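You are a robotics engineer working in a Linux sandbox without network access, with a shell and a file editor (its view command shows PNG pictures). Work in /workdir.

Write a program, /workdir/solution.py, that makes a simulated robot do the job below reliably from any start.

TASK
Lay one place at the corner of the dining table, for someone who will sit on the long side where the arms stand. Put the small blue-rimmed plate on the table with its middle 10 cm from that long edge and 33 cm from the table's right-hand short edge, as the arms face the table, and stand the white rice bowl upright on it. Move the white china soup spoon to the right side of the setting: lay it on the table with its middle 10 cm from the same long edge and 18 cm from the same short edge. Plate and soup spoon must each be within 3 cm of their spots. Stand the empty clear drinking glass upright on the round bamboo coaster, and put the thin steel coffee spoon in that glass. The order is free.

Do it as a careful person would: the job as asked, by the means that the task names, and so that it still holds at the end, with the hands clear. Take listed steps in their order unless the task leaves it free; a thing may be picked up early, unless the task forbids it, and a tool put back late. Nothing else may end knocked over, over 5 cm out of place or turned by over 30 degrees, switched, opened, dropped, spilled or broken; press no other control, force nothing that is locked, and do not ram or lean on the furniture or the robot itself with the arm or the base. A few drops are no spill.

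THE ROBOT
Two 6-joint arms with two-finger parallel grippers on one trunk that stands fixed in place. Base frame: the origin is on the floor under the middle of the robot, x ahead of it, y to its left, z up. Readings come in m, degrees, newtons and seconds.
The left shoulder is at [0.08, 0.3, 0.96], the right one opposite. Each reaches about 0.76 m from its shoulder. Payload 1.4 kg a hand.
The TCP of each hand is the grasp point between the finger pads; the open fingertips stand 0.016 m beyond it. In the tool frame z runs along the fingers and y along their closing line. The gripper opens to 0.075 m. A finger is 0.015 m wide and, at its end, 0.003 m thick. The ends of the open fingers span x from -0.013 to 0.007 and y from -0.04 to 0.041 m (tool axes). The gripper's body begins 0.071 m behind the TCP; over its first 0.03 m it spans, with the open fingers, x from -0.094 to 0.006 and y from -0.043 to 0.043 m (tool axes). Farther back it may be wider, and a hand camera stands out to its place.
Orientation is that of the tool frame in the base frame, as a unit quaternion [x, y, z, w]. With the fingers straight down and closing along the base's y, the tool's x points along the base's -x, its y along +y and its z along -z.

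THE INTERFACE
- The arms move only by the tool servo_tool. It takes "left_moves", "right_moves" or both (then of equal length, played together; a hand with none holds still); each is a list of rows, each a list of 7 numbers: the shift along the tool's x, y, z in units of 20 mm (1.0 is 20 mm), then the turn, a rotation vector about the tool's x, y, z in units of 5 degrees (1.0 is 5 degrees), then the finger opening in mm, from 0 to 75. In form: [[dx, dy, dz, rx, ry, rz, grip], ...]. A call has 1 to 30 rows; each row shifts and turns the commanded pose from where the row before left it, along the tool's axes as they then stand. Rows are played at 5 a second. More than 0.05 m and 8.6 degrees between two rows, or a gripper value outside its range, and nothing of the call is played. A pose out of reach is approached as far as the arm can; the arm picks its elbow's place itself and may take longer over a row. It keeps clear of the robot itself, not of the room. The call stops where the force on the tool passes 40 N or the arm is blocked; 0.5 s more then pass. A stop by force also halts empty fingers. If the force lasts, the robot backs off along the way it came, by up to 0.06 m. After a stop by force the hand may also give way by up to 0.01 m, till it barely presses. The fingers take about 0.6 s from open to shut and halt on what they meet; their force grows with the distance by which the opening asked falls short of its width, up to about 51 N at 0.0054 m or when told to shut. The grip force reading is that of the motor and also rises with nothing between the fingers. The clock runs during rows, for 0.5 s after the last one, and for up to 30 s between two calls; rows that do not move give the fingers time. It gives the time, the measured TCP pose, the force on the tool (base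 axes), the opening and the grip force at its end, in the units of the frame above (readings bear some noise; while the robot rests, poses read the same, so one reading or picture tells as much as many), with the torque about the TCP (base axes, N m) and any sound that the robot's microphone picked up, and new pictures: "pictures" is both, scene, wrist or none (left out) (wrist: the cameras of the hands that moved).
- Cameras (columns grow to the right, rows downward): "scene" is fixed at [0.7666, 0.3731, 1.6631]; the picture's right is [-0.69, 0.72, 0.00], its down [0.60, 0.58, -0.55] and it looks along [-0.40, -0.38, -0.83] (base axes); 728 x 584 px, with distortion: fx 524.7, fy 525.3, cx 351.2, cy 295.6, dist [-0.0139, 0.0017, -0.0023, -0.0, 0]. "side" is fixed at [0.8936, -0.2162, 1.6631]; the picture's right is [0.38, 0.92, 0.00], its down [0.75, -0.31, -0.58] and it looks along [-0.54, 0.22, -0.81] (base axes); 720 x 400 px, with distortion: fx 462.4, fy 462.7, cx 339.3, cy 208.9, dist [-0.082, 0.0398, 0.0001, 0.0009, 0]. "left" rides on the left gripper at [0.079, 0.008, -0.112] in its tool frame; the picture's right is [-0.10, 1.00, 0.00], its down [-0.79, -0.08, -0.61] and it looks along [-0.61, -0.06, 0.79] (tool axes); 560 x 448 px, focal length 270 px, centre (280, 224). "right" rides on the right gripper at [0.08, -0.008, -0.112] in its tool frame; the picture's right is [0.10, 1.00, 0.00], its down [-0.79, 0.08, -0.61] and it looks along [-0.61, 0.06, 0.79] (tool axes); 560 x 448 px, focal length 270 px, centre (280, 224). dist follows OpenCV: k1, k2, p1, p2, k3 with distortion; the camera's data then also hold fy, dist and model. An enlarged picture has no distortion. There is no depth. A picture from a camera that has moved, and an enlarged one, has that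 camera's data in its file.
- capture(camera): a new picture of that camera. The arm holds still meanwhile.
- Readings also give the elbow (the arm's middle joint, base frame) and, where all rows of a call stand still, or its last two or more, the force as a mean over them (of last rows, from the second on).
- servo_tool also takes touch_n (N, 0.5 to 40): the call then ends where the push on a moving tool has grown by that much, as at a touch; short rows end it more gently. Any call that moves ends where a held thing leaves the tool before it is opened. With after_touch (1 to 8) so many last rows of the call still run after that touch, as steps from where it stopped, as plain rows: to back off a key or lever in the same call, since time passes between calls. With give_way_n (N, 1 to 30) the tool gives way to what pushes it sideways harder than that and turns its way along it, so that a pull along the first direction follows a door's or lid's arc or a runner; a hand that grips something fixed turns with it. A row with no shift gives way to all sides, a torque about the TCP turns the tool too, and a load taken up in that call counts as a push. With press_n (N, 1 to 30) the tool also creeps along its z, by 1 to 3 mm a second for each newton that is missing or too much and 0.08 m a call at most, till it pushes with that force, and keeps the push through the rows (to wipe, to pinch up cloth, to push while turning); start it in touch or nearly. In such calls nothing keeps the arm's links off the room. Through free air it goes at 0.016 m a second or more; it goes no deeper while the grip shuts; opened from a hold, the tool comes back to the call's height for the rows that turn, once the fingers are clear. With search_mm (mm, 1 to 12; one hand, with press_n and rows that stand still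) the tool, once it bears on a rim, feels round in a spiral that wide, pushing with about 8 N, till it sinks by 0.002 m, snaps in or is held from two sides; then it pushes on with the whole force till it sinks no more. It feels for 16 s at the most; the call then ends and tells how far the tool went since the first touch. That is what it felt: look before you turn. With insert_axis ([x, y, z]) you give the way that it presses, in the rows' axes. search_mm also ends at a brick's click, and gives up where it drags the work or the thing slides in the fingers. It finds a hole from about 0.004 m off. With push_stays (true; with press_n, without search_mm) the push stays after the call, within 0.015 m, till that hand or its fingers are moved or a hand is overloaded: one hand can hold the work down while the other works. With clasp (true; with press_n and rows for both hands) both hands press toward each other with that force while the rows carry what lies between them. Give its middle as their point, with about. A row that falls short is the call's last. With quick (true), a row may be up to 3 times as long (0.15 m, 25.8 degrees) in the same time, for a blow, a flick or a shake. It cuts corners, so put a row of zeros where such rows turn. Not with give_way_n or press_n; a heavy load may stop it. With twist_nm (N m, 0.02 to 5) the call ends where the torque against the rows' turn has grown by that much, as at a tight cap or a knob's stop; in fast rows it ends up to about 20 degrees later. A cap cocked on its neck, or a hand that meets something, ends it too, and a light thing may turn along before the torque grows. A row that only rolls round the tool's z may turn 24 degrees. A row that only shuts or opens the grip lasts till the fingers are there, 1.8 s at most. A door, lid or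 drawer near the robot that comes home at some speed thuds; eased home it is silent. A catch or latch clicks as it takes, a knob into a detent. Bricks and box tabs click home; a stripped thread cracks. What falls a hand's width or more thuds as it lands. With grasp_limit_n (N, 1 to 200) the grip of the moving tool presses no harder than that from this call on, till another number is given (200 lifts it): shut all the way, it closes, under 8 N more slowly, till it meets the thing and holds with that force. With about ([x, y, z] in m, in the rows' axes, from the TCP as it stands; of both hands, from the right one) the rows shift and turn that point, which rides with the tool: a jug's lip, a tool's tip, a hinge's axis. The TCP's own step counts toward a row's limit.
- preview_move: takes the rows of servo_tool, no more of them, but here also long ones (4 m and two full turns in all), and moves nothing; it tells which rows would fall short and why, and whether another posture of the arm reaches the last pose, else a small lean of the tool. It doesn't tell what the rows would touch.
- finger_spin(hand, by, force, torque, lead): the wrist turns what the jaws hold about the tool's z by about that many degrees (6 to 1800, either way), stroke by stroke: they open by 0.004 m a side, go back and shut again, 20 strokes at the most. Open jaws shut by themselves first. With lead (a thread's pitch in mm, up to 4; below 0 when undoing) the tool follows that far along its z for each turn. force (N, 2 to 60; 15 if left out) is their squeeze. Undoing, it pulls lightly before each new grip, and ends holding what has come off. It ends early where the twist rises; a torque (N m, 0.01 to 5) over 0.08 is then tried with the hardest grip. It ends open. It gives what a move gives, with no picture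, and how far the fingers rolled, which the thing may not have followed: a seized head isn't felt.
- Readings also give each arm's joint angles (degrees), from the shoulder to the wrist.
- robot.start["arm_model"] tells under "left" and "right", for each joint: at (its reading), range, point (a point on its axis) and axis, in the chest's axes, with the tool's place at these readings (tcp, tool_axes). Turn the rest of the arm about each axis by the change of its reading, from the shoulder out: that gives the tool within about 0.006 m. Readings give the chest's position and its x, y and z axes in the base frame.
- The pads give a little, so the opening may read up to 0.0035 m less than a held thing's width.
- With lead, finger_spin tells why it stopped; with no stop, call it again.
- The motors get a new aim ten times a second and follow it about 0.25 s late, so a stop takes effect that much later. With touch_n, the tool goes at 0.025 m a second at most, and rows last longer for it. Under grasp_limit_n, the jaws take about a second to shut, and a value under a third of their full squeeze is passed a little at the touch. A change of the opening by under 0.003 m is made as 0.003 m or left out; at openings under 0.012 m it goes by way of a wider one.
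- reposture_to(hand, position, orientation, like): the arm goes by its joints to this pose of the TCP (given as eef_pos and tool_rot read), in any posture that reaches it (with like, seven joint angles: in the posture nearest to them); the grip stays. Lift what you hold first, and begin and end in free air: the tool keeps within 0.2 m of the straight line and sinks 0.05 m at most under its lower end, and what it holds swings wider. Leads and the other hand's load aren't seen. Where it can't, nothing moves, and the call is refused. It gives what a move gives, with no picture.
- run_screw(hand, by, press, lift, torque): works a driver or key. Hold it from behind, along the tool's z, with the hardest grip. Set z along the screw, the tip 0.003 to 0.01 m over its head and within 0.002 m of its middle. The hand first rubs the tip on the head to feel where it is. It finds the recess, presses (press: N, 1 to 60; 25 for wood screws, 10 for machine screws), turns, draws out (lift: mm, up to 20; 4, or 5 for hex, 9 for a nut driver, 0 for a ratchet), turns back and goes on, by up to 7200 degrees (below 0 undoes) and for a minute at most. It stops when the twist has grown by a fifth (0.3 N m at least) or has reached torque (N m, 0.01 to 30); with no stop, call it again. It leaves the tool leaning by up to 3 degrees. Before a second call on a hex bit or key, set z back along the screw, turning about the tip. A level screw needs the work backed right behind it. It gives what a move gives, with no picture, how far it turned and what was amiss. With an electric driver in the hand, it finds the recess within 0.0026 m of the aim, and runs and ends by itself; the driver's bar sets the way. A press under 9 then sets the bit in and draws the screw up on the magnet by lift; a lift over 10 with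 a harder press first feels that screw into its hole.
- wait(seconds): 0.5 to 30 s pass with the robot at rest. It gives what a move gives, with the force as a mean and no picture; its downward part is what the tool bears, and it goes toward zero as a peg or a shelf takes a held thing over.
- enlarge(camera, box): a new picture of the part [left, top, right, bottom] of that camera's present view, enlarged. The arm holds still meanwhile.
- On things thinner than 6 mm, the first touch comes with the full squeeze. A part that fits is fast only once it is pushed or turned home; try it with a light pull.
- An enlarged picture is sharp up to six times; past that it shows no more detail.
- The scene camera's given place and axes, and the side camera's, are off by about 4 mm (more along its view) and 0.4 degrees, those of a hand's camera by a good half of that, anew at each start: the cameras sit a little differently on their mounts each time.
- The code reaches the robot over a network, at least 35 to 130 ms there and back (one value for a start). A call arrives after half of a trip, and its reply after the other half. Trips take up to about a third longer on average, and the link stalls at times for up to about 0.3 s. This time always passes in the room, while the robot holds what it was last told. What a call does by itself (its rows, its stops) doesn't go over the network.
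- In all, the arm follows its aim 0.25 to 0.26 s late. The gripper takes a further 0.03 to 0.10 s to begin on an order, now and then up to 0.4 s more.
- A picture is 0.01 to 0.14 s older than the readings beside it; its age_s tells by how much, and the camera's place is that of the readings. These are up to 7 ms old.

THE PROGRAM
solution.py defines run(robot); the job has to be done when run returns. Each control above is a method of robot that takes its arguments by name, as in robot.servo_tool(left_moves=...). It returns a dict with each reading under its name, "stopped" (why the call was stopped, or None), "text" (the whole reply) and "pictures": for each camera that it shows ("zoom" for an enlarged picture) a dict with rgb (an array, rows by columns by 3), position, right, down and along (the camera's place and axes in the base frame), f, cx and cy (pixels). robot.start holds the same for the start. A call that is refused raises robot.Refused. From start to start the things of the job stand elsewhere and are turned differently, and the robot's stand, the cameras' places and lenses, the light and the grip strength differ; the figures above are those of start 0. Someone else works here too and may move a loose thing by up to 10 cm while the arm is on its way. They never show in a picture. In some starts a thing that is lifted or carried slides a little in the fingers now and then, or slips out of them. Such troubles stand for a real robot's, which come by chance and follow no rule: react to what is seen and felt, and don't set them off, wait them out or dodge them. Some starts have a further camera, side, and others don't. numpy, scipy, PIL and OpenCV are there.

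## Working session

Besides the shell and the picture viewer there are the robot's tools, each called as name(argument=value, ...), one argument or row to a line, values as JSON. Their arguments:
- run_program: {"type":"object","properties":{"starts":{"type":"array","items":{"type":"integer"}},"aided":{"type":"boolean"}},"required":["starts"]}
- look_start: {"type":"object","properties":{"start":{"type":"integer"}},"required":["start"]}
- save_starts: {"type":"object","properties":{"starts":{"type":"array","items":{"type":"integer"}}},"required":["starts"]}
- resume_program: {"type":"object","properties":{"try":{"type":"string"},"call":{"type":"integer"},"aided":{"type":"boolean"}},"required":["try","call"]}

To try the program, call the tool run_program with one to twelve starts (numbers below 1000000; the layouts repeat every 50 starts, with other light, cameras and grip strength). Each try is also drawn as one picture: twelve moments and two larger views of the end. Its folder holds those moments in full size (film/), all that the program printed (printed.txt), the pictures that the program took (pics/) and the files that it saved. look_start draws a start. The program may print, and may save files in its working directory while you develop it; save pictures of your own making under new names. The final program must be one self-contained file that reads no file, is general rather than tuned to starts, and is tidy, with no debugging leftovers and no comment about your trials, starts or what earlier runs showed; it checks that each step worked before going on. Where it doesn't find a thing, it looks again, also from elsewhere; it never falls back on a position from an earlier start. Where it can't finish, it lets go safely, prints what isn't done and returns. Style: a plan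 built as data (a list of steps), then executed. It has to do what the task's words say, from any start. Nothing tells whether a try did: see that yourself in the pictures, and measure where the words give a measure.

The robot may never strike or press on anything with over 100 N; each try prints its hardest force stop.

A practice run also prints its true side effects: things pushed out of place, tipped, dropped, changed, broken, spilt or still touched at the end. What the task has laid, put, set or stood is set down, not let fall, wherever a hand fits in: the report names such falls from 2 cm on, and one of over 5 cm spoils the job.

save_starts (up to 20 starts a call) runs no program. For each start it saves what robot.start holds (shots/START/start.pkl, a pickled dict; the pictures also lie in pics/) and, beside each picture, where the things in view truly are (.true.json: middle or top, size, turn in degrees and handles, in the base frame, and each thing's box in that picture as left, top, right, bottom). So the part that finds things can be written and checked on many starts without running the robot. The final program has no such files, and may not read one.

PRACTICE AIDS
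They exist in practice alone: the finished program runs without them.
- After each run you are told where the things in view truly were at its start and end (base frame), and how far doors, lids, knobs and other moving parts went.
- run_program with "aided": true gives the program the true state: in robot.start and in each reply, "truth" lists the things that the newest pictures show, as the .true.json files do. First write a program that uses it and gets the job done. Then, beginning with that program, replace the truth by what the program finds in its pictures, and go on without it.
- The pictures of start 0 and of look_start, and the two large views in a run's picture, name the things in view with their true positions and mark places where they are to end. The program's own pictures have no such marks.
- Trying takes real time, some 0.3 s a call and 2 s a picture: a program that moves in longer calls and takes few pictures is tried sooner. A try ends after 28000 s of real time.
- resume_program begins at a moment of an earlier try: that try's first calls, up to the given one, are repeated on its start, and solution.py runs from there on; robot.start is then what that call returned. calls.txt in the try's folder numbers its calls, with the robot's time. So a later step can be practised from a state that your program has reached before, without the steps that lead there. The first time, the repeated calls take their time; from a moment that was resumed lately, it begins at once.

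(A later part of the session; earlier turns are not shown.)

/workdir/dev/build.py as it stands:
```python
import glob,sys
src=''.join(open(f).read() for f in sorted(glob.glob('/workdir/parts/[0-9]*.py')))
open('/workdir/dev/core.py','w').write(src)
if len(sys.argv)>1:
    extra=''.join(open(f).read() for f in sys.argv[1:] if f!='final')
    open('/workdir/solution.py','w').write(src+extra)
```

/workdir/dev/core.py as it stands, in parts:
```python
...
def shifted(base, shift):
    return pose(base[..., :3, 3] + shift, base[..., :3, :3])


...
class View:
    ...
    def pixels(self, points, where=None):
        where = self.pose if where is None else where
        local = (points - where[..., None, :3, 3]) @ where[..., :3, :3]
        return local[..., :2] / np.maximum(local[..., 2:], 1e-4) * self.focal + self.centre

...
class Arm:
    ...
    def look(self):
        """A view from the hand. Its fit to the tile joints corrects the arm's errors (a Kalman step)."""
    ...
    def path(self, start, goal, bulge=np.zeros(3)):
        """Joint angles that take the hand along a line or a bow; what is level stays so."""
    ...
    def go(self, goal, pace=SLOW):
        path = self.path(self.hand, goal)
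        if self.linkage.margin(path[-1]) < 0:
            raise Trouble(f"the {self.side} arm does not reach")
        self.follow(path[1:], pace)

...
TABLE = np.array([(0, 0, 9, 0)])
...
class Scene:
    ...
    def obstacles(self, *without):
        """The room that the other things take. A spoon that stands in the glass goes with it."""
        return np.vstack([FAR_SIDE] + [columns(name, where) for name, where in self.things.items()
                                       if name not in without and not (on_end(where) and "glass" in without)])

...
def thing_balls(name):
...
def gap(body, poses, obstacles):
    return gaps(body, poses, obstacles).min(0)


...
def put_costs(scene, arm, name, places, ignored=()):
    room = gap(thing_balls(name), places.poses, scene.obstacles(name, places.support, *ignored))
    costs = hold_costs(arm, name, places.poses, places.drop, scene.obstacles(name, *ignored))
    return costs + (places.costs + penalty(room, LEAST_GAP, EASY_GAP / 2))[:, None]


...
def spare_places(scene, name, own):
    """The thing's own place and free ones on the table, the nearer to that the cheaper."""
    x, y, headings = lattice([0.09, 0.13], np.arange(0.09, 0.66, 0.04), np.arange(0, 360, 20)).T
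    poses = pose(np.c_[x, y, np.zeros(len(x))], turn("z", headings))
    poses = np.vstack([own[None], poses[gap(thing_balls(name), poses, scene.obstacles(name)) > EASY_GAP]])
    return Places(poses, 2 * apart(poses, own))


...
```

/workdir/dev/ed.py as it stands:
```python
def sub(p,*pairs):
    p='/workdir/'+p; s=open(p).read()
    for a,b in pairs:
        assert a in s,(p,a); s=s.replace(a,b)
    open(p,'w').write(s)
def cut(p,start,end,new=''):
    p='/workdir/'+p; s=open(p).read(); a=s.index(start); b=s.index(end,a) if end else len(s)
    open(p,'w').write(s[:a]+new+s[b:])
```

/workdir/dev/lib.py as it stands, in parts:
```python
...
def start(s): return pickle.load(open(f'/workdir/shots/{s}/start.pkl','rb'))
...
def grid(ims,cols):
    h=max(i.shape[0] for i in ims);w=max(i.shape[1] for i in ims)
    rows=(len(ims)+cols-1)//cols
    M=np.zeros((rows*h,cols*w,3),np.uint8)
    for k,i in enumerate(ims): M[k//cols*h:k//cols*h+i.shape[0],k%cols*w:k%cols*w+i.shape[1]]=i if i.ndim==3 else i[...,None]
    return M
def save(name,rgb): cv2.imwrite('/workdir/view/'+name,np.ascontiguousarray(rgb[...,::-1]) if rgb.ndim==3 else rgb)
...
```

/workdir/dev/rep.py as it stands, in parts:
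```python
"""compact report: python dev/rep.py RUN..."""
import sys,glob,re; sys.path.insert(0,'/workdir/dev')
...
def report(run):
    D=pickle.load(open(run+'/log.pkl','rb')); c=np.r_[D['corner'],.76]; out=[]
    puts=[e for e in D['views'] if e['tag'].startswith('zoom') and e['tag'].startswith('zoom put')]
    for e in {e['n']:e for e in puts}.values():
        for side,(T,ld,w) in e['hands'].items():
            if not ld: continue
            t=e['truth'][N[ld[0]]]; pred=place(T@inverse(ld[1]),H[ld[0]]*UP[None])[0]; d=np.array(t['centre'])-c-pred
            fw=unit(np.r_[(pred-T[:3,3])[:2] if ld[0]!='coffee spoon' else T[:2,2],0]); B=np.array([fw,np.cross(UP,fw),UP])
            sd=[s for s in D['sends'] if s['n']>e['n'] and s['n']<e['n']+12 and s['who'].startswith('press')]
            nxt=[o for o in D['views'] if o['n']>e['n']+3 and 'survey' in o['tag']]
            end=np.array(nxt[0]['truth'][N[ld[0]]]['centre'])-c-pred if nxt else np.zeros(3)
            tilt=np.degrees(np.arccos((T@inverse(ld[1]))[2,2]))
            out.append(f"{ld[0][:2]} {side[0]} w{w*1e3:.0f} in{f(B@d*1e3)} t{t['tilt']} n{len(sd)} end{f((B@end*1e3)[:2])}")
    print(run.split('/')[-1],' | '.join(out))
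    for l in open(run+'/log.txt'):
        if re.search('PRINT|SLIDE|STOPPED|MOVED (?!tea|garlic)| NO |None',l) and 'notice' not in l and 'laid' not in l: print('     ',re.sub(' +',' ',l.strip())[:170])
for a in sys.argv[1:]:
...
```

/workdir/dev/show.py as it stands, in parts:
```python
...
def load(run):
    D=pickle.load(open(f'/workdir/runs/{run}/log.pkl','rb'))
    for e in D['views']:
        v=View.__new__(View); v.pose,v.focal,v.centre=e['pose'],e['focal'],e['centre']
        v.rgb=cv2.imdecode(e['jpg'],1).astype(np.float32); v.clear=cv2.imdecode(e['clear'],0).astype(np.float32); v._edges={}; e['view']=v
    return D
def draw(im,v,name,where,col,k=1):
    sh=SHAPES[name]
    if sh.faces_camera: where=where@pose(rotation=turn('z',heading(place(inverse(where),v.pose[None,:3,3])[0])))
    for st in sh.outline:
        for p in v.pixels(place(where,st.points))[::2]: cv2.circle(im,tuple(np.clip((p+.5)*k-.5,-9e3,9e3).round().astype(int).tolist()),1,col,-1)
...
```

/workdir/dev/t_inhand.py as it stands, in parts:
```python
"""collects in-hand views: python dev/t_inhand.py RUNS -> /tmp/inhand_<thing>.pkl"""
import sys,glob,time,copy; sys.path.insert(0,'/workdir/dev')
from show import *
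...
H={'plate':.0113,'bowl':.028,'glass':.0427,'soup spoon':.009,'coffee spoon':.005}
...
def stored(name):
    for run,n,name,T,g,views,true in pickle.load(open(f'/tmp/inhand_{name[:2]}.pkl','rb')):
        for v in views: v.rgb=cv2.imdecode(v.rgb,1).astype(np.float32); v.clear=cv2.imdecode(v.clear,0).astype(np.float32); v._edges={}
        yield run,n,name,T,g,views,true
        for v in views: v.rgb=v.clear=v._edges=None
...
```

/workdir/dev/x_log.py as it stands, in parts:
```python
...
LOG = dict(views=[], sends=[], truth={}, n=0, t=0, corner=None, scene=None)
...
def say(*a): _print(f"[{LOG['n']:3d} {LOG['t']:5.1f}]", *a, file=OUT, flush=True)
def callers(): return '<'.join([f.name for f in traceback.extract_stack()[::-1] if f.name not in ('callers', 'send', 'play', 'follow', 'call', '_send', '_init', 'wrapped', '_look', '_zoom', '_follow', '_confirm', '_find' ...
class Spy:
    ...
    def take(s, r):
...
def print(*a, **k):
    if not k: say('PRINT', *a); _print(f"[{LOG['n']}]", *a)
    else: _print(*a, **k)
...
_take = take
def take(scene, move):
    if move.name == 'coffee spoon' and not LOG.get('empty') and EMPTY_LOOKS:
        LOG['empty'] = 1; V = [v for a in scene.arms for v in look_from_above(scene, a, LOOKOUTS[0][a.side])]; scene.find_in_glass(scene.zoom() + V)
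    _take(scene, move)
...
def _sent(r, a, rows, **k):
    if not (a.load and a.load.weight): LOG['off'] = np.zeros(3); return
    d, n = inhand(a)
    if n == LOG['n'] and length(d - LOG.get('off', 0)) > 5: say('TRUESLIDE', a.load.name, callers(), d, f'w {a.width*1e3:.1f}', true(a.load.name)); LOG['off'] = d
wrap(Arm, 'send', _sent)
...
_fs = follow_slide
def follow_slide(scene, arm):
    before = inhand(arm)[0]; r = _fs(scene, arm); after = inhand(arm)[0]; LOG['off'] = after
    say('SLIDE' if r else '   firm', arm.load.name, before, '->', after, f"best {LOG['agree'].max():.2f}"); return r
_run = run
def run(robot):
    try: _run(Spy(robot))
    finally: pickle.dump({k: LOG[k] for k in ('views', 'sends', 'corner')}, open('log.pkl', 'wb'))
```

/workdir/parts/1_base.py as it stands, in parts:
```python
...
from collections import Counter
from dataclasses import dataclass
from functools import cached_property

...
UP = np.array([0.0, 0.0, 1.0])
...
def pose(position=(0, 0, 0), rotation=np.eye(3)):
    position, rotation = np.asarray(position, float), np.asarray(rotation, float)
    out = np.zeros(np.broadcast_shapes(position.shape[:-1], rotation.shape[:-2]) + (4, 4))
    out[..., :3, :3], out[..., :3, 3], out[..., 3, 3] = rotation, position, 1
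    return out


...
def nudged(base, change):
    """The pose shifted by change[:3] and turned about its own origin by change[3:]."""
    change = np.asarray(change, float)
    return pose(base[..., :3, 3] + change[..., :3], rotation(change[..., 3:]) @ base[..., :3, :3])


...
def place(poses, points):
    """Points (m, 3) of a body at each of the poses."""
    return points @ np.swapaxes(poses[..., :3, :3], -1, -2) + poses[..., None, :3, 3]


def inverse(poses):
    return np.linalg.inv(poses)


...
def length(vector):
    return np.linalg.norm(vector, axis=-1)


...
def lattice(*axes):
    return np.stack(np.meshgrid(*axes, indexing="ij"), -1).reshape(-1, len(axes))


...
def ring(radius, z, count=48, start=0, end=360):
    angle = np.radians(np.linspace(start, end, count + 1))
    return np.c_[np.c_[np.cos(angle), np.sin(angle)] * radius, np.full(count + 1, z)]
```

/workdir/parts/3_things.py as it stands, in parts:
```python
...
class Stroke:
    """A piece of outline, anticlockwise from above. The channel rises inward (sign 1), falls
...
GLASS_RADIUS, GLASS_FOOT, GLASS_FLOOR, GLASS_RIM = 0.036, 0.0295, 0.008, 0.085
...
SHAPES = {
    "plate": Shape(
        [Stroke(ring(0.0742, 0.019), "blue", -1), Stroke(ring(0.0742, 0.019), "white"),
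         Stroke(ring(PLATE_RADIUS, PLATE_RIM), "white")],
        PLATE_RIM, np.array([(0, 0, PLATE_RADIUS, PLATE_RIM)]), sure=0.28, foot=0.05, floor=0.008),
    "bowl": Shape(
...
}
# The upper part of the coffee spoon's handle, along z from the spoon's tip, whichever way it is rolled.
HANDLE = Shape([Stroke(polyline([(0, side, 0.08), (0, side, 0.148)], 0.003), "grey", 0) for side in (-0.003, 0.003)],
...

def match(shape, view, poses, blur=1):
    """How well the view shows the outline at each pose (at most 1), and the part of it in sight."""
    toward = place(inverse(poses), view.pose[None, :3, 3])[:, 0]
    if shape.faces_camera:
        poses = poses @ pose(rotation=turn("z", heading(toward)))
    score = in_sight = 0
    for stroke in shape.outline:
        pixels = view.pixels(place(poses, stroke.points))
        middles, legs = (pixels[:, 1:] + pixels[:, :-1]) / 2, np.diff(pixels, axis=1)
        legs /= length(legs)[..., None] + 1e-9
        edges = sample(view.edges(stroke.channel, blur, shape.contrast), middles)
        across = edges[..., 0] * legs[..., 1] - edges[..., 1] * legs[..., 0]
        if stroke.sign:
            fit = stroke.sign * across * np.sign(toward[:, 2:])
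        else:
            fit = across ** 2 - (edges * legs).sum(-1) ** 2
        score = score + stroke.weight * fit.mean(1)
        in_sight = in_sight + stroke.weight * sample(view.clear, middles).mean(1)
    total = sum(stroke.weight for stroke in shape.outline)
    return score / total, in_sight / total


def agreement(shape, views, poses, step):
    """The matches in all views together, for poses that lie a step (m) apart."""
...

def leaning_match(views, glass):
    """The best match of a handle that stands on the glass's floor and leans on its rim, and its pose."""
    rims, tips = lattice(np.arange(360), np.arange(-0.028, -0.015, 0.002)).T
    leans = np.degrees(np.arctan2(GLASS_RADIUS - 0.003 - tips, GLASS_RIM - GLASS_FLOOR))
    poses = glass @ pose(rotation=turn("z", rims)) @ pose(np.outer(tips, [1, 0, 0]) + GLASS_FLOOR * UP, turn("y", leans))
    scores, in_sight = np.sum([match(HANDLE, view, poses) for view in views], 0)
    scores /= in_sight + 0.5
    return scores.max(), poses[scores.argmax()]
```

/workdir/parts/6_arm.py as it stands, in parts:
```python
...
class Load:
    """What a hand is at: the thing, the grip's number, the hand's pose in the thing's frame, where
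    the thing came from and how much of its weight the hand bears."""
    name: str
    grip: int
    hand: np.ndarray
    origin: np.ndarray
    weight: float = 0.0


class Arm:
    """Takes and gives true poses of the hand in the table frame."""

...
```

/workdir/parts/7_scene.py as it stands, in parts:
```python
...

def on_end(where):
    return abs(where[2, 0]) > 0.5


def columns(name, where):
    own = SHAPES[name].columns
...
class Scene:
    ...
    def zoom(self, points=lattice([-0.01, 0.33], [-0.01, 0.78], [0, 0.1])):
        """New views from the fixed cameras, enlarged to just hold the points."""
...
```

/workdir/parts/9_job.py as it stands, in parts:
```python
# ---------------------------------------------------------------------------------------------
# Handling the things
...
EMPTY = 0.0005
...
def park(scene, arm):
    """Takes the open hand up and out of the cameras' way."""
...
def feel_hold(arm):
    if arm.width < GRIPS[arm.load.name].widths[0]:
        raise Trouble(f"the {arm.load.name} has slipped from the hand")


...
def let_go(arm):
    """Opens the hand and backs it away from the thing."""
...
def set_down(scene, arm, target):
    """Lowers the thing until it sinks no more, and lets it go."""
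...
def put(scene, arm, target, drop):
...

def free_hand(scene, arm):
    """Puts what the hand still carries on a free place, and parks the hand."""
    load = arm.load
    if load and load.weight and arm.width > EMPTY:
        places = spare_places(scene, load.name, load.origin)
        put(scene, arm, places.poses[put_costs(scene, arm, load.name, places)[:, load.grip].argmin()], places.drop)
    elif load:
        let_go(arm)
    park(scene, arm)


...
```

```bash
cd /workdir && cat > /tmp/e3.py <<'EOF'
import sys; sys.path.insert(0,'/workdir/dev')
from ed import *
sub('parts/1_base.py',('from dataclasses import dataclass\n','from dataclasses import dataclass, replace\n'))
sub('parts/3_things.py',
('''# The upper part of the coffee''','''# In the hand, the glass shows the near sides of its foot and rim, and the steel may mirror light or dark.
HELD = SHAPES | {
    "glass": replace(SHAPES["glass"], outline=[Stroke(ring(GLASS_FOOT, 0, 16, -60, 60), "grey", 0),
                                               Stroke(ring(GLASS_RADIUS, GLASS_RIM, 10, -28, 28), "grey", 0)]),
    "coffee spoon": replace(SHAPES["coffee spoon"], contrast=4.0, outline=[
        replace(stroke, channel="grey", sign=0) for stroke in SHAPES["coffee spoon"].outline]),
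}
# The upper part of the coffee'''),
('''def leaning_match(views, glass):''','''def slid_grip(name, views, hand, grip):
    """The hand's pose on the thing if the views clearly show that it has changed, else None.

    A thing slides across the fingers; a spoon that hangs from them swings.
    """
    if on_end(hand @ inverse(grip)):
        shifts, turns = np.arange(-3, 4, 3), np.arange(-24, 25, 1.5)
    else:
        shifts, turns = np.arange(-44, 45, 2), np.arange(-3, 4, 3)
    slides = lattice(shifts, [-2, 0, 2], [-2, 0, 2, 4], [0], turns, [0])
    grips = grip @ inverse(nudged(pose(), np.c_[slides[:, :3] / 1000, np.radians(slides[:, 3:])]))
    scores = agreement(HELD[name], views, hand @ inverse(grips), 0.0015)
    slight = (np.abs(slides[:, 0]) <= 8) & (np.abs(slides[:, 4]) <= 5)
    return grips[scores.argmax()] if scores.max() > scores[slight].max() + 0.15 else None


def leaning_match(views, glass):'''),
('''def match(shape, view, poses, blur=1):''','''def on_end(where):
    return abs(where[2, 0]) > 0.5


def match(shape, view, poses, blur=1):'''))
sub('parts/7_scene.py',('''def on_end(where):
    return abs(where[2, 0]) > 0.5


''',''))
cut('parts/9_job.py','def follow_slide(scene, arm):','def take(scene, move):','''def follow_slide(scene, arm):
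    """Looks whether the load has slid between the fingers. If it has, the hand makes up for it."""
    feel_hold(arm)
    views = [arm.look()] + scene.zoom()
    expected, grip = arm.hand @ inverse(arm.load.hand), slid_grip(arm.load.name, views, arm.hand, arm.load.hand)
    if grip is not None:
        arm.load.hand = grip
        arm.go(expected @ grip)
    return grip is not None


''')
EOF
python /tmp/e3.py && python dev/build.py dev/x_log.py && cat > /tmp/t14.py <<'EOF'
import sys; sys.path.insert(0,'/workdir/dev')
from t_inhand import *
rng=np.random.default_rng(1)
for nm in('glass','plate','bowl','soup spoon','coffee spoon'):
    R={}
    for run,n,name,T,g,views,true in stored(nm):
        err=lambda g: length(place(T@inverse(g),H[name]*UP[None])[0]-true)*1e3
        r=slid_grip(name,views,T,g); up=on_end(T@inverse(g))
        if r is not None or err(g)>9: print('  ',run,n,name,up,f'{err(g):.0f} ->',r if r is None else f'{err(r):.0f}')
        if err(g)>6: continue
        fake=[0,0,0,0,np.radians(rng.choice([-1,1])*rng.uniform(12,20)),0] if up else [rng.choice([-1,1])*rng.uniform(.018,.035),0,0,0,0,0]
        r=slid_grip(name,views,T,g@nudged(pose(),fake)); R.setdefault(up,[]).append(np.nan if r is None else err(r))
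    for k,r in R.items(): r=np.array(r); print(nm,k,len(r),'missed',np.isnan(r).sum(),'err',np.sort(r[~np.isnan(r)])[[len(r)//3,-3,-2,-1]])
EOF
python /tmp/t14.py
```

```text
   015_start27 31 glass False 32 -> 2
   015_start27 35 glass False 31 -> 6
   019_start29 41 glass False 34 -> 6
glass False 59 missed 0 err [1.62 7.76 7.83 9.75]
plate False 66 missed 0 err [1.22 3.85 4.33 5.04]
bowl False 64 missed 0 err [1.89 3.67 3.92 4.07]
soup spoon False 63 missed 1 err [1.51 4.07 4.4  4.73]
   015_start29 79 coffee spoon True 9 -> 11
   019_start20 69 coffee spoon False 25 -> None
   019_start29 84 coffee spoon True 10 -> 2
   019_start33 75 coffee spoon False 14 -> 1
   019_start33 79 coffee spoon False 14 -> None
   019_start33 83 coffee spoon True 14 -> None
   019_start33 87 coffee spoon True 13 -> None
   019_start33 92 coffee spoon True 19 -> None
coffee spoon True 47 missed 6 err [2.33 4.71 5.46 6.37]
coffee spoon False 26 missed 0 err [1.47 3.24 5.61 6.42]
```

```bash
cd /workdir && cat > /tmp/t15.py <<'EOF'
import sys; sys.path.insert(0,'/workdir/dev')
from t_inhand import *
D=load('015_start29'); t=[e for e in D['views'] if e['n']==81][0]['truth']['coffee spoon']; print(t)
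for run,n,name,T,g,views,true in stored('coffee spoon'):
    if (run,n)!=('015_start29',79): continue
    r=slid_grip(name,views,T,g); ims=[]
    for k in(g,r): w=T@inverse(k); print(place(inverse(T),place(w,H[name]*UP[None]))[0]*1e3,'tip',place(w,np.array([[.075,0,.005]]))[0]*1e3,np.degrees(np.arcsin(w[2,0])))
    print('true',place(inverse(T),true[None])[0]*1e3)
    for v in views:
        k=1 if v is views[0] else 3; im=cv2.resize(v.rgb.astype(np.uint8),None,fx=k,fy=k); draw(im,v,name,T@inverse(g),(255,0,0),k); draw(im,v,name,T@inverse(r),(0,255,0),k)
        c=(v.pixels(true[None])[0]*k).astype(int); ims.append(im if k==1 else im[max(0,c[1]-224):max(0,c[1]-224)+448,c[0]-200:c[0]+200])
    lib.save('g.png',lib.grid(ims,3))
EOF
python /tmp/t15.py
```

```text
{'name': 'coffee spoon', 'centre': [0.617, 0.028, 0.943], 'size': [0.15, 0.022, 0.01], 'yaw': 173.0, 'tilt': 85, 'foot_top_z': [0.868, 1.019], 'n': 81}
[36.61 -0.    5.35] tip [235.95 359.57 115.99] -78.4649056095441
[32.32 -2.   15.01] tip [257.09 355.37 118.59] -87.44089672551401
true [42.92  0.16 11.63]
```

View /workdir/view/g.png

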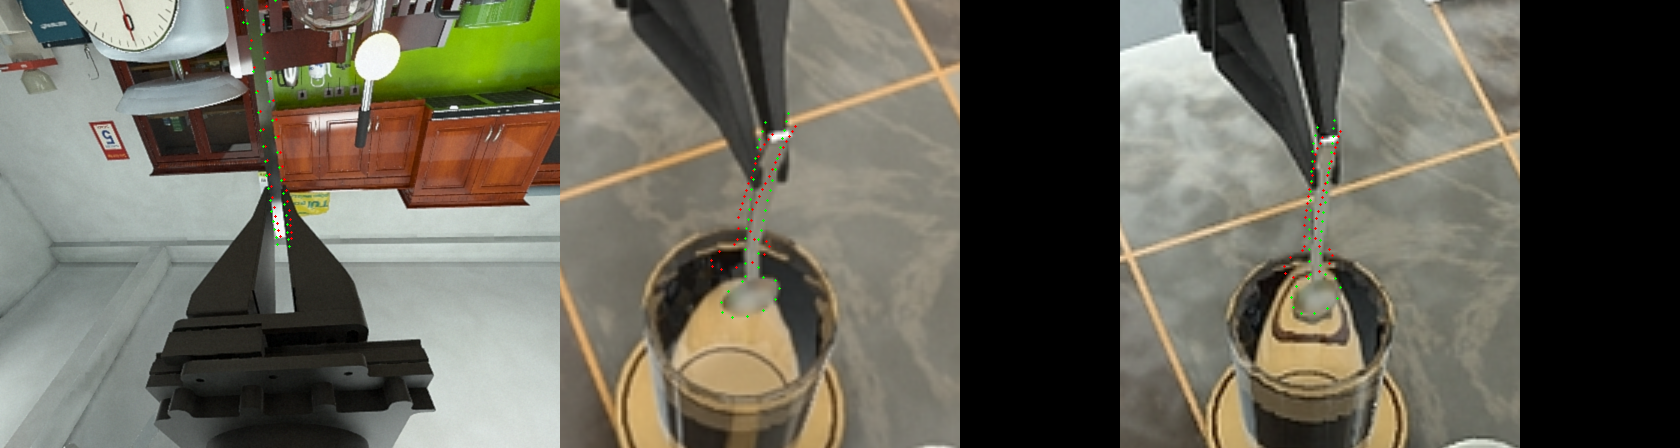

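```bash
cd /workdir && cat > /tmp/e4.py <<'EOF'
import sys; sys.path.insert(0,'/workdir/dev')
from ed import *
cut('parts/9_job.py','def free_hand(scene, arm):','# ------','''def put_aside(scene, arm):
    """Puts the load on a free place or, if that has failed twice, straight down."""
    load = arm.load
    load.attempts += 1
    if load.attempts <= 2:
        places = spare_places(scene, load.name, load.origin)
        put(scene, arm, places.poses[put_costs(scene, arm, load.name, places)[:, load.grip].argmin()], places.drop)
    else:
        below = shifted(arm.hand @ inverse(load.hand), np.outer(np.arange(0, -0.4, -0.002), UP))
        room = gap(thing_balls(load.name), below, np.vstack([scene.obstacles(), TABLE]))
        set_down(scene, arm, below[np.argmax(room < 0.002)])


def free_hand(scene, arm):
    if arm.load and arm.load.weight and arm.width > EMPTY:
        put_aside(scene, arm)
    elif arm.load:
        let_go(arm)
    park(scene, arm)


''')
sub('parts/6_arm.py',('''    the thing came from and how much of its weight the hand bears."""''','''    the thing came from, how much of its weight the hand bears and how often it was to be put aside."""'''),
('''    weight: float = 0.0


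class Arm''','''    weight: float = 0.0
    attempts: int = 0


class Arm'''))
sub('dev/x_log.py',("if not (a.load and a.load.weight): LOG['off'] = np.zeros(3); return","if not (a.load and a.load.weight) or 'let_go' in callers(): LOG['off'] = np.zeros(3); return"),
("length(d - LOG.get('off', 0)) > 5:","length(d - LOG.get('off', 0)) > 7:"),
("'callers', 'send',","'callers', '_sent', 'send',"))
sub('dev/rep.py',("and 'notice' not in l and 'laid' not in l","and 'notice' not in l and 'laid' not in l and 'find coffee spoon None' not in l and ' confirm ' not in l"),
("re.search('PRINT|SLIDE|STOPPED|MOVED (?!tea|garlic)| NO |None',l)","re.search('PRINT|SLIDE|MOVED| NO |None',l)"),
("    print(run.split('/')[-1],' | '.join(out))","    lean=[l.split('leaning')[1][:5] for l in open(run+'/log.txt') if 'leaning' in l]\n    print(run.split('/')[-1],' | '.join(out),'lean',*lean)"))
open('/workdir/dev/x_noside.py','w').write('''_run2 = run
def run(robot):
    robot.start['pictures'].pop('side', None); _run2(robot)
''')
EOF
python /tmp/e4.py && python dev/build.py dev/x_log.py dev/x_noside.py && python -c "import solution"
```

```text
(no output)
```

run_program(
  starts=[35,36,37,38,39,1027],
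  aided=true,
)

```text
start 35: the program ran to its end; ended at 227 s after 172 calls; force stops 0; side effects: none; picture: runs/020_start35/film.png
truly, at the start (base frame, m): small plate middle [0.577, 0.172, 0.771], turned -180.0 degrees; dining table top [0.495, 0.62, 0.76], turned 0.0 degrees; child rice bowl middle [0.582, -0.2, 0.788], turned 0.0 degrees; china spoon middle [0.417, 0.003, 0.769], turned 90.0 degrees; juice glass middle [0.54, -0.32, 0.803], turned 159.0 degrees; bamboo coaster middle [0.6, -0.02, 0.763], turned 0.0 degrees; coffee spoon middle [0.399, -0.208, 0.765], turned -68.0 degrees; mangosteen middle [0.71, -0.29, 0.782], turned 0.0 degrees; guava middle [0.71, -0.18, 0.793], turned 0.0 degrees; filled dough ball middle [0.715, 0.17, 0.78], turned 0.0 degrees; stone mortar middle [0.75, 0.33, 0.796], turned 0.0 degrees; tea cup middle [0.685, -0.04, 0.783], turned 80.0 degrees; tea cup middle [0.685, 0.03, 0.783], turned 0.0 degrees; gas lock lever middle [0.766, 0.534, 0.853], turned to 90.0 degrees (shut 0.0, open 90.0)
truly, at the end (base frame, m): small plate middle [0.463, -0.048, 0.771], turned 152.0 degrees; dining table top [0.495, 0.62, 0.76], turned 0.0 degrees; child rice bowl middle [0.469, -0.05, 0.796], turned -6.0 degrees; china spoon middle [0.461, -0.201, 0.769], turned 19.0 degrees; juice glass middle [0.595, -0.02, 0.809], turned -171.0 degrees; bamboo coaster middle [0.6, -0.02, 0.763], turned 0.0 degrees; coffee spoon middle [0.612, -0.012, 0.835], turned -147.0 degrees
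truly, parts that move: gas lock lever turns from 0 (shut) to 90 (open) degrees: 90 at the start, 90 to 90 on the way, 90 at the end; scale needle turns from 0 (shut) to 360 (open) degrees: 0.2 at the start, 0.2 to 0.2 on the way, 0.2 at the end; scale pan slides from -2 (shut) to 22 (open) mm: 0 at the start, 0 to 0 on the way, 0 at the end
[172] The place is laid.

start 36: the program ran to its end; ended at 250 s after 176 calls; force stops 0; side effects: none; picture: runs/020_start36/film.png
truly, at the start (base frame, m): small plate middle [0.57, 0.27, 0.771], turned 0.0 degrees; dining table top [0.495, 0.72, 0.76], turned 0.0 degrees; child rice bowl middle [0.569, -0.144, 0.788], turned -91.0 degrees; china spoon middle [0.385, 0.25, 0.769], turned 90.0 degrees; juice glass middle [0.421, -0.165, 0.803], turned 4.0 degrees; bamboo coaster middle [0.6, 0.08, 0.763], turned 0.0 degrees; coffee spoon middle [0.408, 0.052, 0.765], turned 43.0 degrees; filled dough ball middle [0.715, 0.27, 0.78], turned 0.0 degrees; mangosteen middle [0.71, -0.19, 0.782], turned 0.0 degrees; tea cup middle [0.685, 0.13, 0.783], turned 0.0 degrees; tea cup middle [0.685, 0.06, 0.783], turned 80.0 degrees; stone mortar middle [0.75, 0.43, 0.796], turned 0.0 degrees; guava middle [0.71, -0.08, 0.793], turned 0.0 degrees; tea cup middle [0.753, 0.13, 0.783], turned 40.0 degrees; tea cup middle [0.753, 0.06, 0.783], turned 120.0 degrees
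truly, at the end (base frame, m): small plate middle [0.466, 0.054, 0.771], turned 10.0 degrees; dining table top [0.495, 0.72, 0.76], turned 0.0 degrees; child rice bowl middle [0.468, 0.054, 0.796], turned -74.0 degrees; china spoon middle [0.462, -0.099, 0.769], turned 18.0 degrees; juice glass middle [0.601, 0.078, 0.809], turned 35.0 degrees; bamboo coaster middle [0.6, 0.08, 0.763], turned 0.0 degrees; coffee spoon middle [0.617, 0.077, 0.834], turned 164.0 degrees
truly, parts that move: scale needle turns from 0 (shut) to 360 (open) degrees: 0.2 at the start, 0.2 to 0.2 on the way, 0.2 at the end; scale pan slides from -2 (shut) to 22 (open) mm: 0 at the start, 0 to 0 on the way, 0 at the end
[176] The place is laid.

start 37: the program ran to its end; ended at 273 s after 193 calls; force stops 0; side effects: none; picture: runs/020_start37/film.png
truly, at the start (base frame, m): small plate middle [0.604, 0.278, 0.771], turned 89.0 degrees; dining table top [0.545, 0.72, 0.76], turned 0.0 degrees; child rice bowl middle [0.606, -0.117, 0.788], turned 88.0 degrees; china spoon middle [0.473, 0.138, 0.769], turned 90.0 degrees; juice glass middle [0.599, -0.245, 0.803], turned 8.0 degrees; bamboo coaster middle [0.65, 0.08, 0.763], turned 0.0 degrees; coffee spoon middle [0.428, -0.086, 0.765], turned 82.0 degrees; filled dough ball middle [0.765, 0.27, 0.78], turned 0.0 degrees; tea cup middle [0.735, 0.13, 0.783], turned 0.0 degrees; mangosteen middle [0.76, -0.19, 0.782], turned 0.0 degrees; tea cup middle [0.735, 0.06, 0.783], turned 80.0 degrees; stone mortar middle [0.8, 0.43, 0.796], turned 0.0 degrees; guava middle [0.76, -0.08, 0.793], turned 0.0 degrees
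truly, at the end (base frame, m): small plate middle [0.511, 0.049, 0.771], turned 77.0 degrees; dining table top [0.545, 0.72, 0.76], turned 0.0 degrees; child rice bowl middle [0.511, 0.048, 0.796], turned 104.0 degrees; china spoon middle [0.512, -0.098, 0.769], turned 42.0 degrees; juice glass middle [0.647, 0.079, 0.809], turned 38.0 degrees; bamboo coaster middle [0.65, 0.08, 0.763], turned 0.0 degrees; coffee spoon middle [0.663, 0.078, 0.834], turned 168.0 degrees
truly, parts that move: scale needle turns from 0 (shut) to 360 (open) degrees: 0.2 at the start, 0.2 to 0.2 on the way, 0.2 at the end; scale pan slides from -2 (shut) to 22 (open) mm: 0 at the start, 0 to 0 on the way, 0 at the end
[193] The place is laid.

start 38: the program ran to its end; ended at 227 s after 171 calls; force stops 0; side effects: none; picture: runs/020_start38/film.png
truly, at the start (base frame, m): small plate middle [0.504, 0.311, 0.771], turned 90.0 degrees; dining table top [0.445, 0.72, 0.76], turned 0.0 degrees; child rice bowl middle [0.531, -0.156, 0.788], turned -78.0 degrees; china spoon middle [0.36, 0.313, 0.769], turned 90.0 degrees; juice glass middle [0.38, -0.167, 0.803], turned 82.0 degrees; bamboo coaster middle [0.55, 0.08, 0.763], turned 0.0 degrees; coffee spoon middle [0.393, 0.027, 0.765], turned -126.0 degrees; filled dough ball middle [0.665, 0.27, 0.78], turned 0.0 degrees; mangosteen middle [0.66, -0.19, 0.782], turned 0.0 degrees; tea cup middle [0.635, 0.13, 0.783], turned 0.0 degrees; stone mortar middle [0.7, 0.43, 0.796], turned 0.0 degrees; tea cup middle [0.635, 0.06, 0.783], turned 80.0 degrees; guava middle [0.66, -0.08, 0.793], turned 0.0 degrees; tea cup middle [0.703, 0.13, 0.783], turned 40.0 degrees; tea cup middle [0.703, 0.06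, 0.783], turned 120.0 degrees; scale needle middle [0.791, -0.1, 0.872], turned to 0.2 degrees (shut 0.0, open 360.0)
truly, at the end (base frame, m): small plate middle [0.413, 0.052, 0.771], turned 43.0 degrees; dining table top [0.445, 0.72, 0.76], turned 0.0 degrees; child rice bowl middle [0.415, 0.053, 0.796], turned -49.0 degrees; china spoon middle [0.408, -0.097, 0.769], turned -1.0 degrees; juice glass middle [0.548, 0.081, 0.809], turned 112.0 degrees; bamboo coaster middle [0.55, 0.08, 0.763], turned 0.0 degrees; coffee spoon middle [0.564, 0.089, 0.834], turned -143.0 degrees
truly, parts that move: scale needle turns from 0 (shut) to 360 (open) degrees: 0.2 at the start, 0.2 to 0.2 on the way, 0.2 at the end; scale pan slides from -2 (shut) to 22 (open) mm: 0 at the start, 0 to 0 on the way, 0 at the end; table gas stove knob turns from 0 (shut) to 150 (open) degrees: 0 at the start, 0 to 0 on the way, 0 at the end; gas lock lever turns from 0 (shut) to 90 (open) degrees: 90 at the start, 90 to 90 on the way, 90 at the end
[171] The place is laid.

start 39: the program ran to its end; ended at 383 s after 277 calls; force stops 0; side effects: none; picture: runs/020_start39/film.png
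truly, at the start (base frame, m): small plate middle [0.515, 0.265, 0.771], turned -89.0 degrees; dining table top [0.495, 0.62, 0.76], turned 0.0 degrees; child rice bowl middle [0.594, -0.216, 0.788], turned 78.0 degrees; china spoon middle [0.438, -0.032, 0.769], turned 90.0 degrees; juice glass middle [0.493, -0.344, 0.803], turned 110.0 degrees; bamboo coaster middle [0.6, -0.02, 0.763], turned 0.0 degrees; coffee spoon middle [0.379, -0.076, 0.765], turned -84.0 degrees; mangosteen middle [0.71, -0.29, 0.782], turned 0.0 degrees; guava middle [0.71, -0.18, 0.793], turned 0.0 degrees; filled dough ball middle [0.715, 0.17, 0.78], turned 0.0 degrees; stone mortar middle [0.75, 0.33, 0.796], turned 0.0 degrees; tea cup middle [0.685, -0.04, 0.783], turned 80.0 degrees; tea cup middle [0.685, 0.03, 0.783], turned 0.0 degrees; gas lock lever middle [0.766, 0.534, 0.853], turned to 90.0 degrees (shut 0.0, open 90.0)
truly, at the end (base frame, m): small plate middle [0.461, -0.049, 0.771], turned -106.0 degrees; dining table top [0.495, 0.62, 0.76], turned 0.0 degrees; child rice bowl middle [0.464, -0.042, 0.796], turned 97.0 degrees; china spoon middle [0.461, -0.201, 0.769], turned 0.0 degrees; juice glass middle [0.6, -0.022, 0.809], turned 131.0 degrees; bamboo coaster middle [0.6, -0.02, 0.763], turned 0.0 degrees; coffee spoon middle [0.618, -0.021, 0.835], turned -161.0 degrees
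truly, parts that move: gas lock lever turns from 0 (shut) to 90 (open) degrees: 90 at the start, 90 to 90 on the way, 90 at the end; scale needle turns from 0 (shut) to 360 (open) degrees: 0.2 at the start, 0.2 to 0.2 on the way, 0.2 at the end; scale pan slides from -2 (shut) to 22 (open) mm: 0 at the start, 0 to 0 on the way, 0 at the end; table gas stove knob turns from 0 (shut) to 150 (open) degrees: 0 at the start, 0 to 0 on the way, 0 at the end
[105] stopped in row 8 (right hand): the held thing left the tool; the commanded pose is now the measured one
[277] The place is laid.

start 1027: the program ran to its end; ended at 238 s after 177 calls; force stops 0; side effects: none; picture: runs/020_start1027/film.png
truly, at the start (base frame, m): small plate middle [0.62, 0.17, 0.771], turned 0.0 degrees; dining table top [0.545, 0.62, 0.76], turned 0.0 degrees; child rice bowl middle [0.653, -0.243, 0.788], turned -177.0 degrees; china spoon middle [0.475, 0.175, 0.769], turned 90.0 degrees; juice glass middle [0.514, -0.268, 0.803], turned -62.0 degrees; bamboo coaster middle [0.65, -0.02, 0.763], turned 0.0 degrees; coffee spoon middle [0.517, -0.118, 0.765], turned -64.0 degrees; mangosteen middle [0.76, -0.29, 0.782], turned 0.0 degrees; guava middle [0.76, -0.18, 0.793], turned 0.0 degrees; filled dough ball middle [0.765, 0.17, 0.78], turned 0.0 degrees; stone mortar middle [0.8, 0.33, 0.796], turned 0.0 degrees; tea cup middle [0.735, -0.04, 0.783], turned 80.0 degrees; tea cup middle [0.735, 0.03, 0.783], turned 0.0 degrees
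truly, at the end (base frame, m): small plate middle [0.511, -0.05, 0.771], turned -24.0 degrees; dining table top [0.545, 0.62, 0.76], turned 0.0 degrees; child rice bowl middle [0.512, -0.052, 0.796], turned -161.0 degrees; china spoon middle [0.512, -0.199, 0.769], turned 0.0 degrees; juice glass middle [0.642, -0.022, 0.809], turned -38.0 degrees; bamboo coaster middle [0.65, -0.02, 0.763], turned 0.0 degrees; coffee spoon middle [0.655, -0.014, 0.834], turned -155.0 degrees
truly, parts that move: scale needle turns from 0 (shut) to 360 (open) degrees: 0.2 at the start, 0.2 to 0.2 on the way, 0.2 at the end; scale pan slides from -2 (shut) to 22 (open) mm: 0 at the start, 0 to 0 on the way, 0 at the end; table gas stove knob turns from 0 (shut) to 150 (open) degrees: 0 at the start, 0 to 0 on the way, 0 at the end
[177] The place is laid.
```

```bash
cd /workdir && python dev/rep.py 020 | sed 's/ n[0-9]//g; s/   */ /g' | cut -c1-330; grep -E "PLAN|find|PRINT|leaning" runs/020_start39/log.txt | cut -c1-170 | sed 's/   */ /g' | sed -n 7,50p
```

```text
020_start35 gl r w67 in(-2 1 -1) t0 end(-2 1) | co r w6 in(-0 -1 3) t78 end(13 2) | so r w11 in(2 1 -1) t4 end(1 -1) | pl l w3 in(-2 3 1) t3 end(-1 5) | bo r w4 in(1 -5 -2) t3 end(6 -3) lean 0.35
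020_start36 gl l w69 in(2 0 -1) t0 end(5 0) | co l w6 in(-1 2 1) t77 end(11 6) | so l w12 in(-0 2 1) t1 end(1 0) | pl r w3 in(5 -3 -0) t3 end(3 -2) | bo r w5 in(-1 -4 -0) t5 end(1 1) lean 0.48
020_start37 gl r w66 in(0 0 2) t1 end(-2 -1) | co r w6 in(-0 1 2) t91 end(13 -15) | so r w11 in(0 1 -4) t0 end(3 1) | pl r w4 in(1 1 1) t2 end(-0 -3) | bo r w7 in(0 -1 -1) t3 end(-2 -0) lean 0.40
 [ 83 119.6] MOVED coffee spoon since 82 [ 15. 1. -14.] yaw 143.0 168.0 tilt 56
020_start38 gl l w68 in(-2 0 1) t1 end(-3 3) | co r w6 in(1 -1 1) t78 end(12 -2) | so l w11 in(1 2 1) t0 end(-1 2) | pl l w3 in(-2 2 3) t4 end(-1 1) | bo r w6 in(-1 2 1) t3 end(4 0) lean 0.49
020_start39 gl r w71 in(-14 2 -11) t3 end(-22 4) | gl l w66 in(-0 -0 -0) t0 end(2 -1) | co r w5 in(1 -0 1) t0 end(1 -0) | co r w6 in(-1 1 -1) t77 end(12 -3) | so r w11 in(2 1 1) t0 end(2 -0) | pl l w3 in(-2 1 3) t5 end(-1 0) | bo r w7 in(2 5 -3) t1 end(6 4) lean 0.29
 [ 24 37.7] TRUESLIDE glass go<take<take [11.9 1. 14.1] w 68.2 true@24 [136. 36. 50.] yaw 111.0 tilt 2 foot 6
 [ 30 44.1] TRUESLIDE glass carry<put<run [27.5 -0.5 23. ] w 70.8 true@30 [166. 297. 44.] yaw 138.0 tilt 3 foot -1
 [ 33 46.8] TRUESLIDE glass go<follow_slide<follow_slide [-0.7 3.5 18.3] w 70.8 true@33 [178. 305. 67.] yaw 139.0 tilt 3 foot 23
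 [ 33 46.8] SLIDE glass [27.5 -0.5 23. ] -> [-0.7 3.5 18.3] best 0.38
 [ 56 80.3] find glass None true@56 [256. 370. 49.] yaw 148.0 tilt 0 foot 6
 [105 151.6] PRINT stopped in row 8 (right hand): the held thing left the tool; the commanded pose is now the measured one
020_start1027 gl r w68 in(-4 -1 3) t1 end(-5 -3) | co r w6 in(-1 -0 -0) t78 end(13 1) | so r w12 in(2 0 2) t1 end(5 1) | pl l w2 in(-1 0 1) t3 end(-1 3) | bo r w7 in(-2 -3 -2) t2 end(-1 0) lean 0.56
[ 15 22.6] PLAN glass right cost 0.1 direct q [ -6.2 26.9 132.2 -26.7 89.3 0.8] -> [27.8 52.6 81.2 -1.6 92.1 3.6]
[ 56 80.3] find glass None true@56 [256. 370. 49.] yaw 148.0 tilt 0 foot 6
[ 67 98.0] find glass [260.7 372.2 6. ] 0 [0.56, 0.56, 0.51, 0.43, 0.31, 0.26, 0.26, 0.17] true@67 [256. 370. 49.] yaw 148.0 tilt 0 foot 6
[ 67 98.0] PLAN glass left cost 0.1 direct q [ 31.9 62.5 61.1 10.8 105. 10.7] -> [30.8 58.2 70.1 4.3 90.6 -1.9]
[ 93 133.7] PLAN coffee spoon right cost 0.3 direct q [ 43.4 48.6 82.7 50.5 88.8 -51.7] -> [ 27.4 44.9 100.8 -41.5 92.8 2.2]
[105 151.6] PRINT stopped in row 8 (right hand): the held thing left the tool; the commanded pose is now the measured one
[122 178.2] find coffee spoon [ 50.3 282.3 0. ] -95 [0.95, 0.94, 0.8, 0.56] true@122 [ 50. 283. 5.] yaw -95.0 tilt 0 foot 0
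[122 178.2] PLAN coffee spoon right cost 5.8 RELAY q [ 27.7 39.4 98.7 36. 76.6 -55.8] -> [ 17.1 38.9 100.1 29.4 83.7 -21.2]
[148 214.5] PLAN coffee spoon right cost 0.3 direct q [ 20.8 56.1 68. 53.5 87.5 -18.5] -> [ 27.4 46.8 103.4 -50.8 92.9 1.9]
[188 269.9] find coffee spoon None true@188 [258. 359. 75.] yaw -161.0 tilt 67 foot 7
[188 269.9] leaning 0.29 heading -170 tilt 53 true@188 [258. 359. 75.] yaw -161.0 tilt 67 foot 7
[188 269.9] PLAN soup spoon right cost 0.0 direct q [ 36.1 56.1 67. 56.2 84.9 -52.8] -> [13. 46.3 85.9 45.3 90.5 13.8]
[214 304.9] PLAN plate left cost 1.1 direct q [-17.3 45. 142.1 -59.2 55.1 64.6] -> [ 33.2 47.6 135.5 -62.8 82.6 83.7]
[244 343.9] PLAN bowl right cost 1.5 direct q [ 11.1 42.5 91.5 28.5 87.1 -95.5] -> [ 36. 29.3 112. 21. 88.9 -88.9]
[277 383.1] PRINT The place is laid.
```

```bash
cd /workdir && python dev/t_inhand.py 009 010 015 019 020 >/dev/null && grep -E '^\[ (2[2-9]|3[0-9]|4[0-6]) ' runs/020_start39/log.txt | grep -v "confirm notice" | cut -c1-170 | sed 's/   */ /g'; python dev/show.py 020_start39 "26,27,31,32,35,36" 3 480
```

```text
[ 22 33.6] r go<take<take at [121.8 35.4 40. ] miss [-1.8 -1.4 -2. ] [ 0.1 0.3 -0.1] w 74.9 F [-3.6, -0.1, 1.1]
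[ 23 35.0] r grip 0 w 66.2 N 23.8 at [123.1 35.4 40.3]
[ 24 37.7] TRUESLIDE glass go<take<take [11.9 1. 14.1] w 68.2 true@24 [136. 36. 50.] yaw 111.0 tilt 2 foot 6
[ 24 37.7] r go<take<take at [124.7 36.3 67.5] miss [ 1.1 -0.5 0.5] [-0.1 -0.3 -0.1] w 68.2 F [-1.0, -0.8, -5.3]
[ 25 37.7] r look 73 change [-0.5 0.2 -0.4] [ 0.1 0.1 -0. ] sd [1.1 0.7 0.8]
[ 26 37.7] firm glass [11.9 1. 14.1] -> [11.6 0.9 14.1] best 0.60
[ 27 40.3] r carry<put<run at [102.5 137.8 69.3] miss [0.7 0.8 0.5] [ 0.3 -0.3 -0.1] w 68.2 F [-3.6, -2.3, -0.1]
[ 28 40.3] r look 86 change [-2.2 -0.4 0.7] [-0. 0. -0.1] sd [0.7 0.5 0.5]
[ 29 40.3] firm glass [11.5 1.8 12.8] -> [11.1 2.2 14.2] best 0.60
[ 30 44.1] TRUESLIDE glass carry<put<run [27.5 -0.5 23. ] w 70.8 true@30 [166. 297. 44.] yaw 138.0 tilt 3 foot -1
[ 30 44.1] r carry<put<run at [157.4 294.8 78.9] miss [3.8 1.2 7.4] [ 0.6 -1.4 -0.1] w 70.8 F [-3.4, -2.8, 0.6]
[ 31 44.1] r look 103 change [-0. -0.2 -0.9] [-0.1 0.2 0.1] sd [0.4 0.5 0.5]
[ 33 46.8] TRUESLIDE glass go<follow_slide<follow_slide [-0.7 3.5 18.3] w 70.8 true@33 [178. 305. 67.] yaw 139.0 tilt 3 foot 23
[ 33 46.8] r go<follow_slide<follow_slide at [170.4 300.9 101.3] miss [-0.1 0.3 -1.2] [ 0.2 -0.2 0.3] w 70.8 F [-0.7, 0.4, -3.7]
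[ 33 46.8] SLIDE glass [27.5 -0.5 23. ] -> [-0.7 3.5 18.3] best 0.38
[ 34 49.1] r carry<put<run at [242.3 364. 100. ] miss [0.3 0.2 3. ] [ 0.5 -0.4 -0. ] w 70.8 F [-12.3, -6.2, -1.6]
[ 35 49.1] r look 148 change [-0.7 0.1 -1.1] [-0.1 0.1 -0. ] sd [0.6 0.4 0.3]
[ 36 49.1] firm glass [ 0. 1.9 18.3] -> [-0.8 1.6 18. ] best 0.55
[ 38 51.4] r go<set_down<put at [247.4 367.2 83.5] miss [ 5.5 3.5 13.5] [ 1. -1.9 0.1] w 70.8 F [0.4, -0.1, 2.4]
[ 39 52.5] r press<set_down<put at [247.7 367.4 83.7] miss [ 5.5 3. 10.4] [ 0.9 -1.7 0. ] w 70.8 F [-1.1, -0.5, 0.9]
[ 39 52.5] sank -0.1
[ 41 55.6] r grip 0.075 w 74.9 N 0.0 at [247.8 366.4 83.2]
[ 42 58.6] r go<let_go<set_down at [197.8 343. 123.6] miss [ 0.5 -0.8 -2.4] [-0.2 0.4 0.2] w 74.9 F [8.9, 4.0, -1.9]
[ 43 59.7] r go<park<free_hand at [197.6 342.8 126. ] miss [-0.2 -0.2 -4. ] [-0.1 0.3 -0.1] w 74.9 F [-0.6, -0.1, -2.8]
[ 44 63.9] r travel<park<free_hand at [-52. -8.7 256.5] miss [-0.4 0.4 -2.7] [ 0.4 0.4 -0.2] w 74.9 F [-4.2, 3.3, -4.3]
[ 45 63.9] confirm survey<run<run plate OK [155.2 644.3 0. ] 0 [[0.81, 1.0]] true@45 [155. 645. 11.] yaw -89.0 tilt 0 foot 0
[ 45 63.9] confirm survey<run<run bowl OK [234.5 161.2 0. ] 0 [[0.94, 1.0]] true@45 [234. 164. 28.] yaw 78.0 tilt 0 foot 0
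[ 45 63.9] confirm survey<run<run coaster OK [240.1 358.3 0. ] 0 [[0.49, 1.0]] true@45 [240. 360. 3.] yaw 0.0 tilt 0 foot 0
[ 45 63.9] confirm survey<run<run soup spoon OK [ 78.3 348.3 0. ] 90 [[0.97, 1.0]] true@45 [ 78. 348. 9.] yaw 90.0 tilt 0 foot 0
[ 45 63.9] confirm survey<run<run coffee spoon OK [ 19.5 302.8 0. ] -84 [[0.92, 1.0]] true@45 [ 19. 304. 5.] yaw -84.0 tilt 0 foot 0
[ 45 63.9] confirm survey<run<run glass NO [245.7 363. 6. ] 24 [[0.19, 1.0]] true@45 [256. 370. 49.] yaw 148.0 tilt 0 foot 6
[ 46 66.7] l travel<look_from_above<survey at [ 29.9 599.7 190.3] miss [-0.2 -0.3 0.3] [-0. 0. -0.3] w 74.9 F [-6.5, 3.4, -1.1]
```

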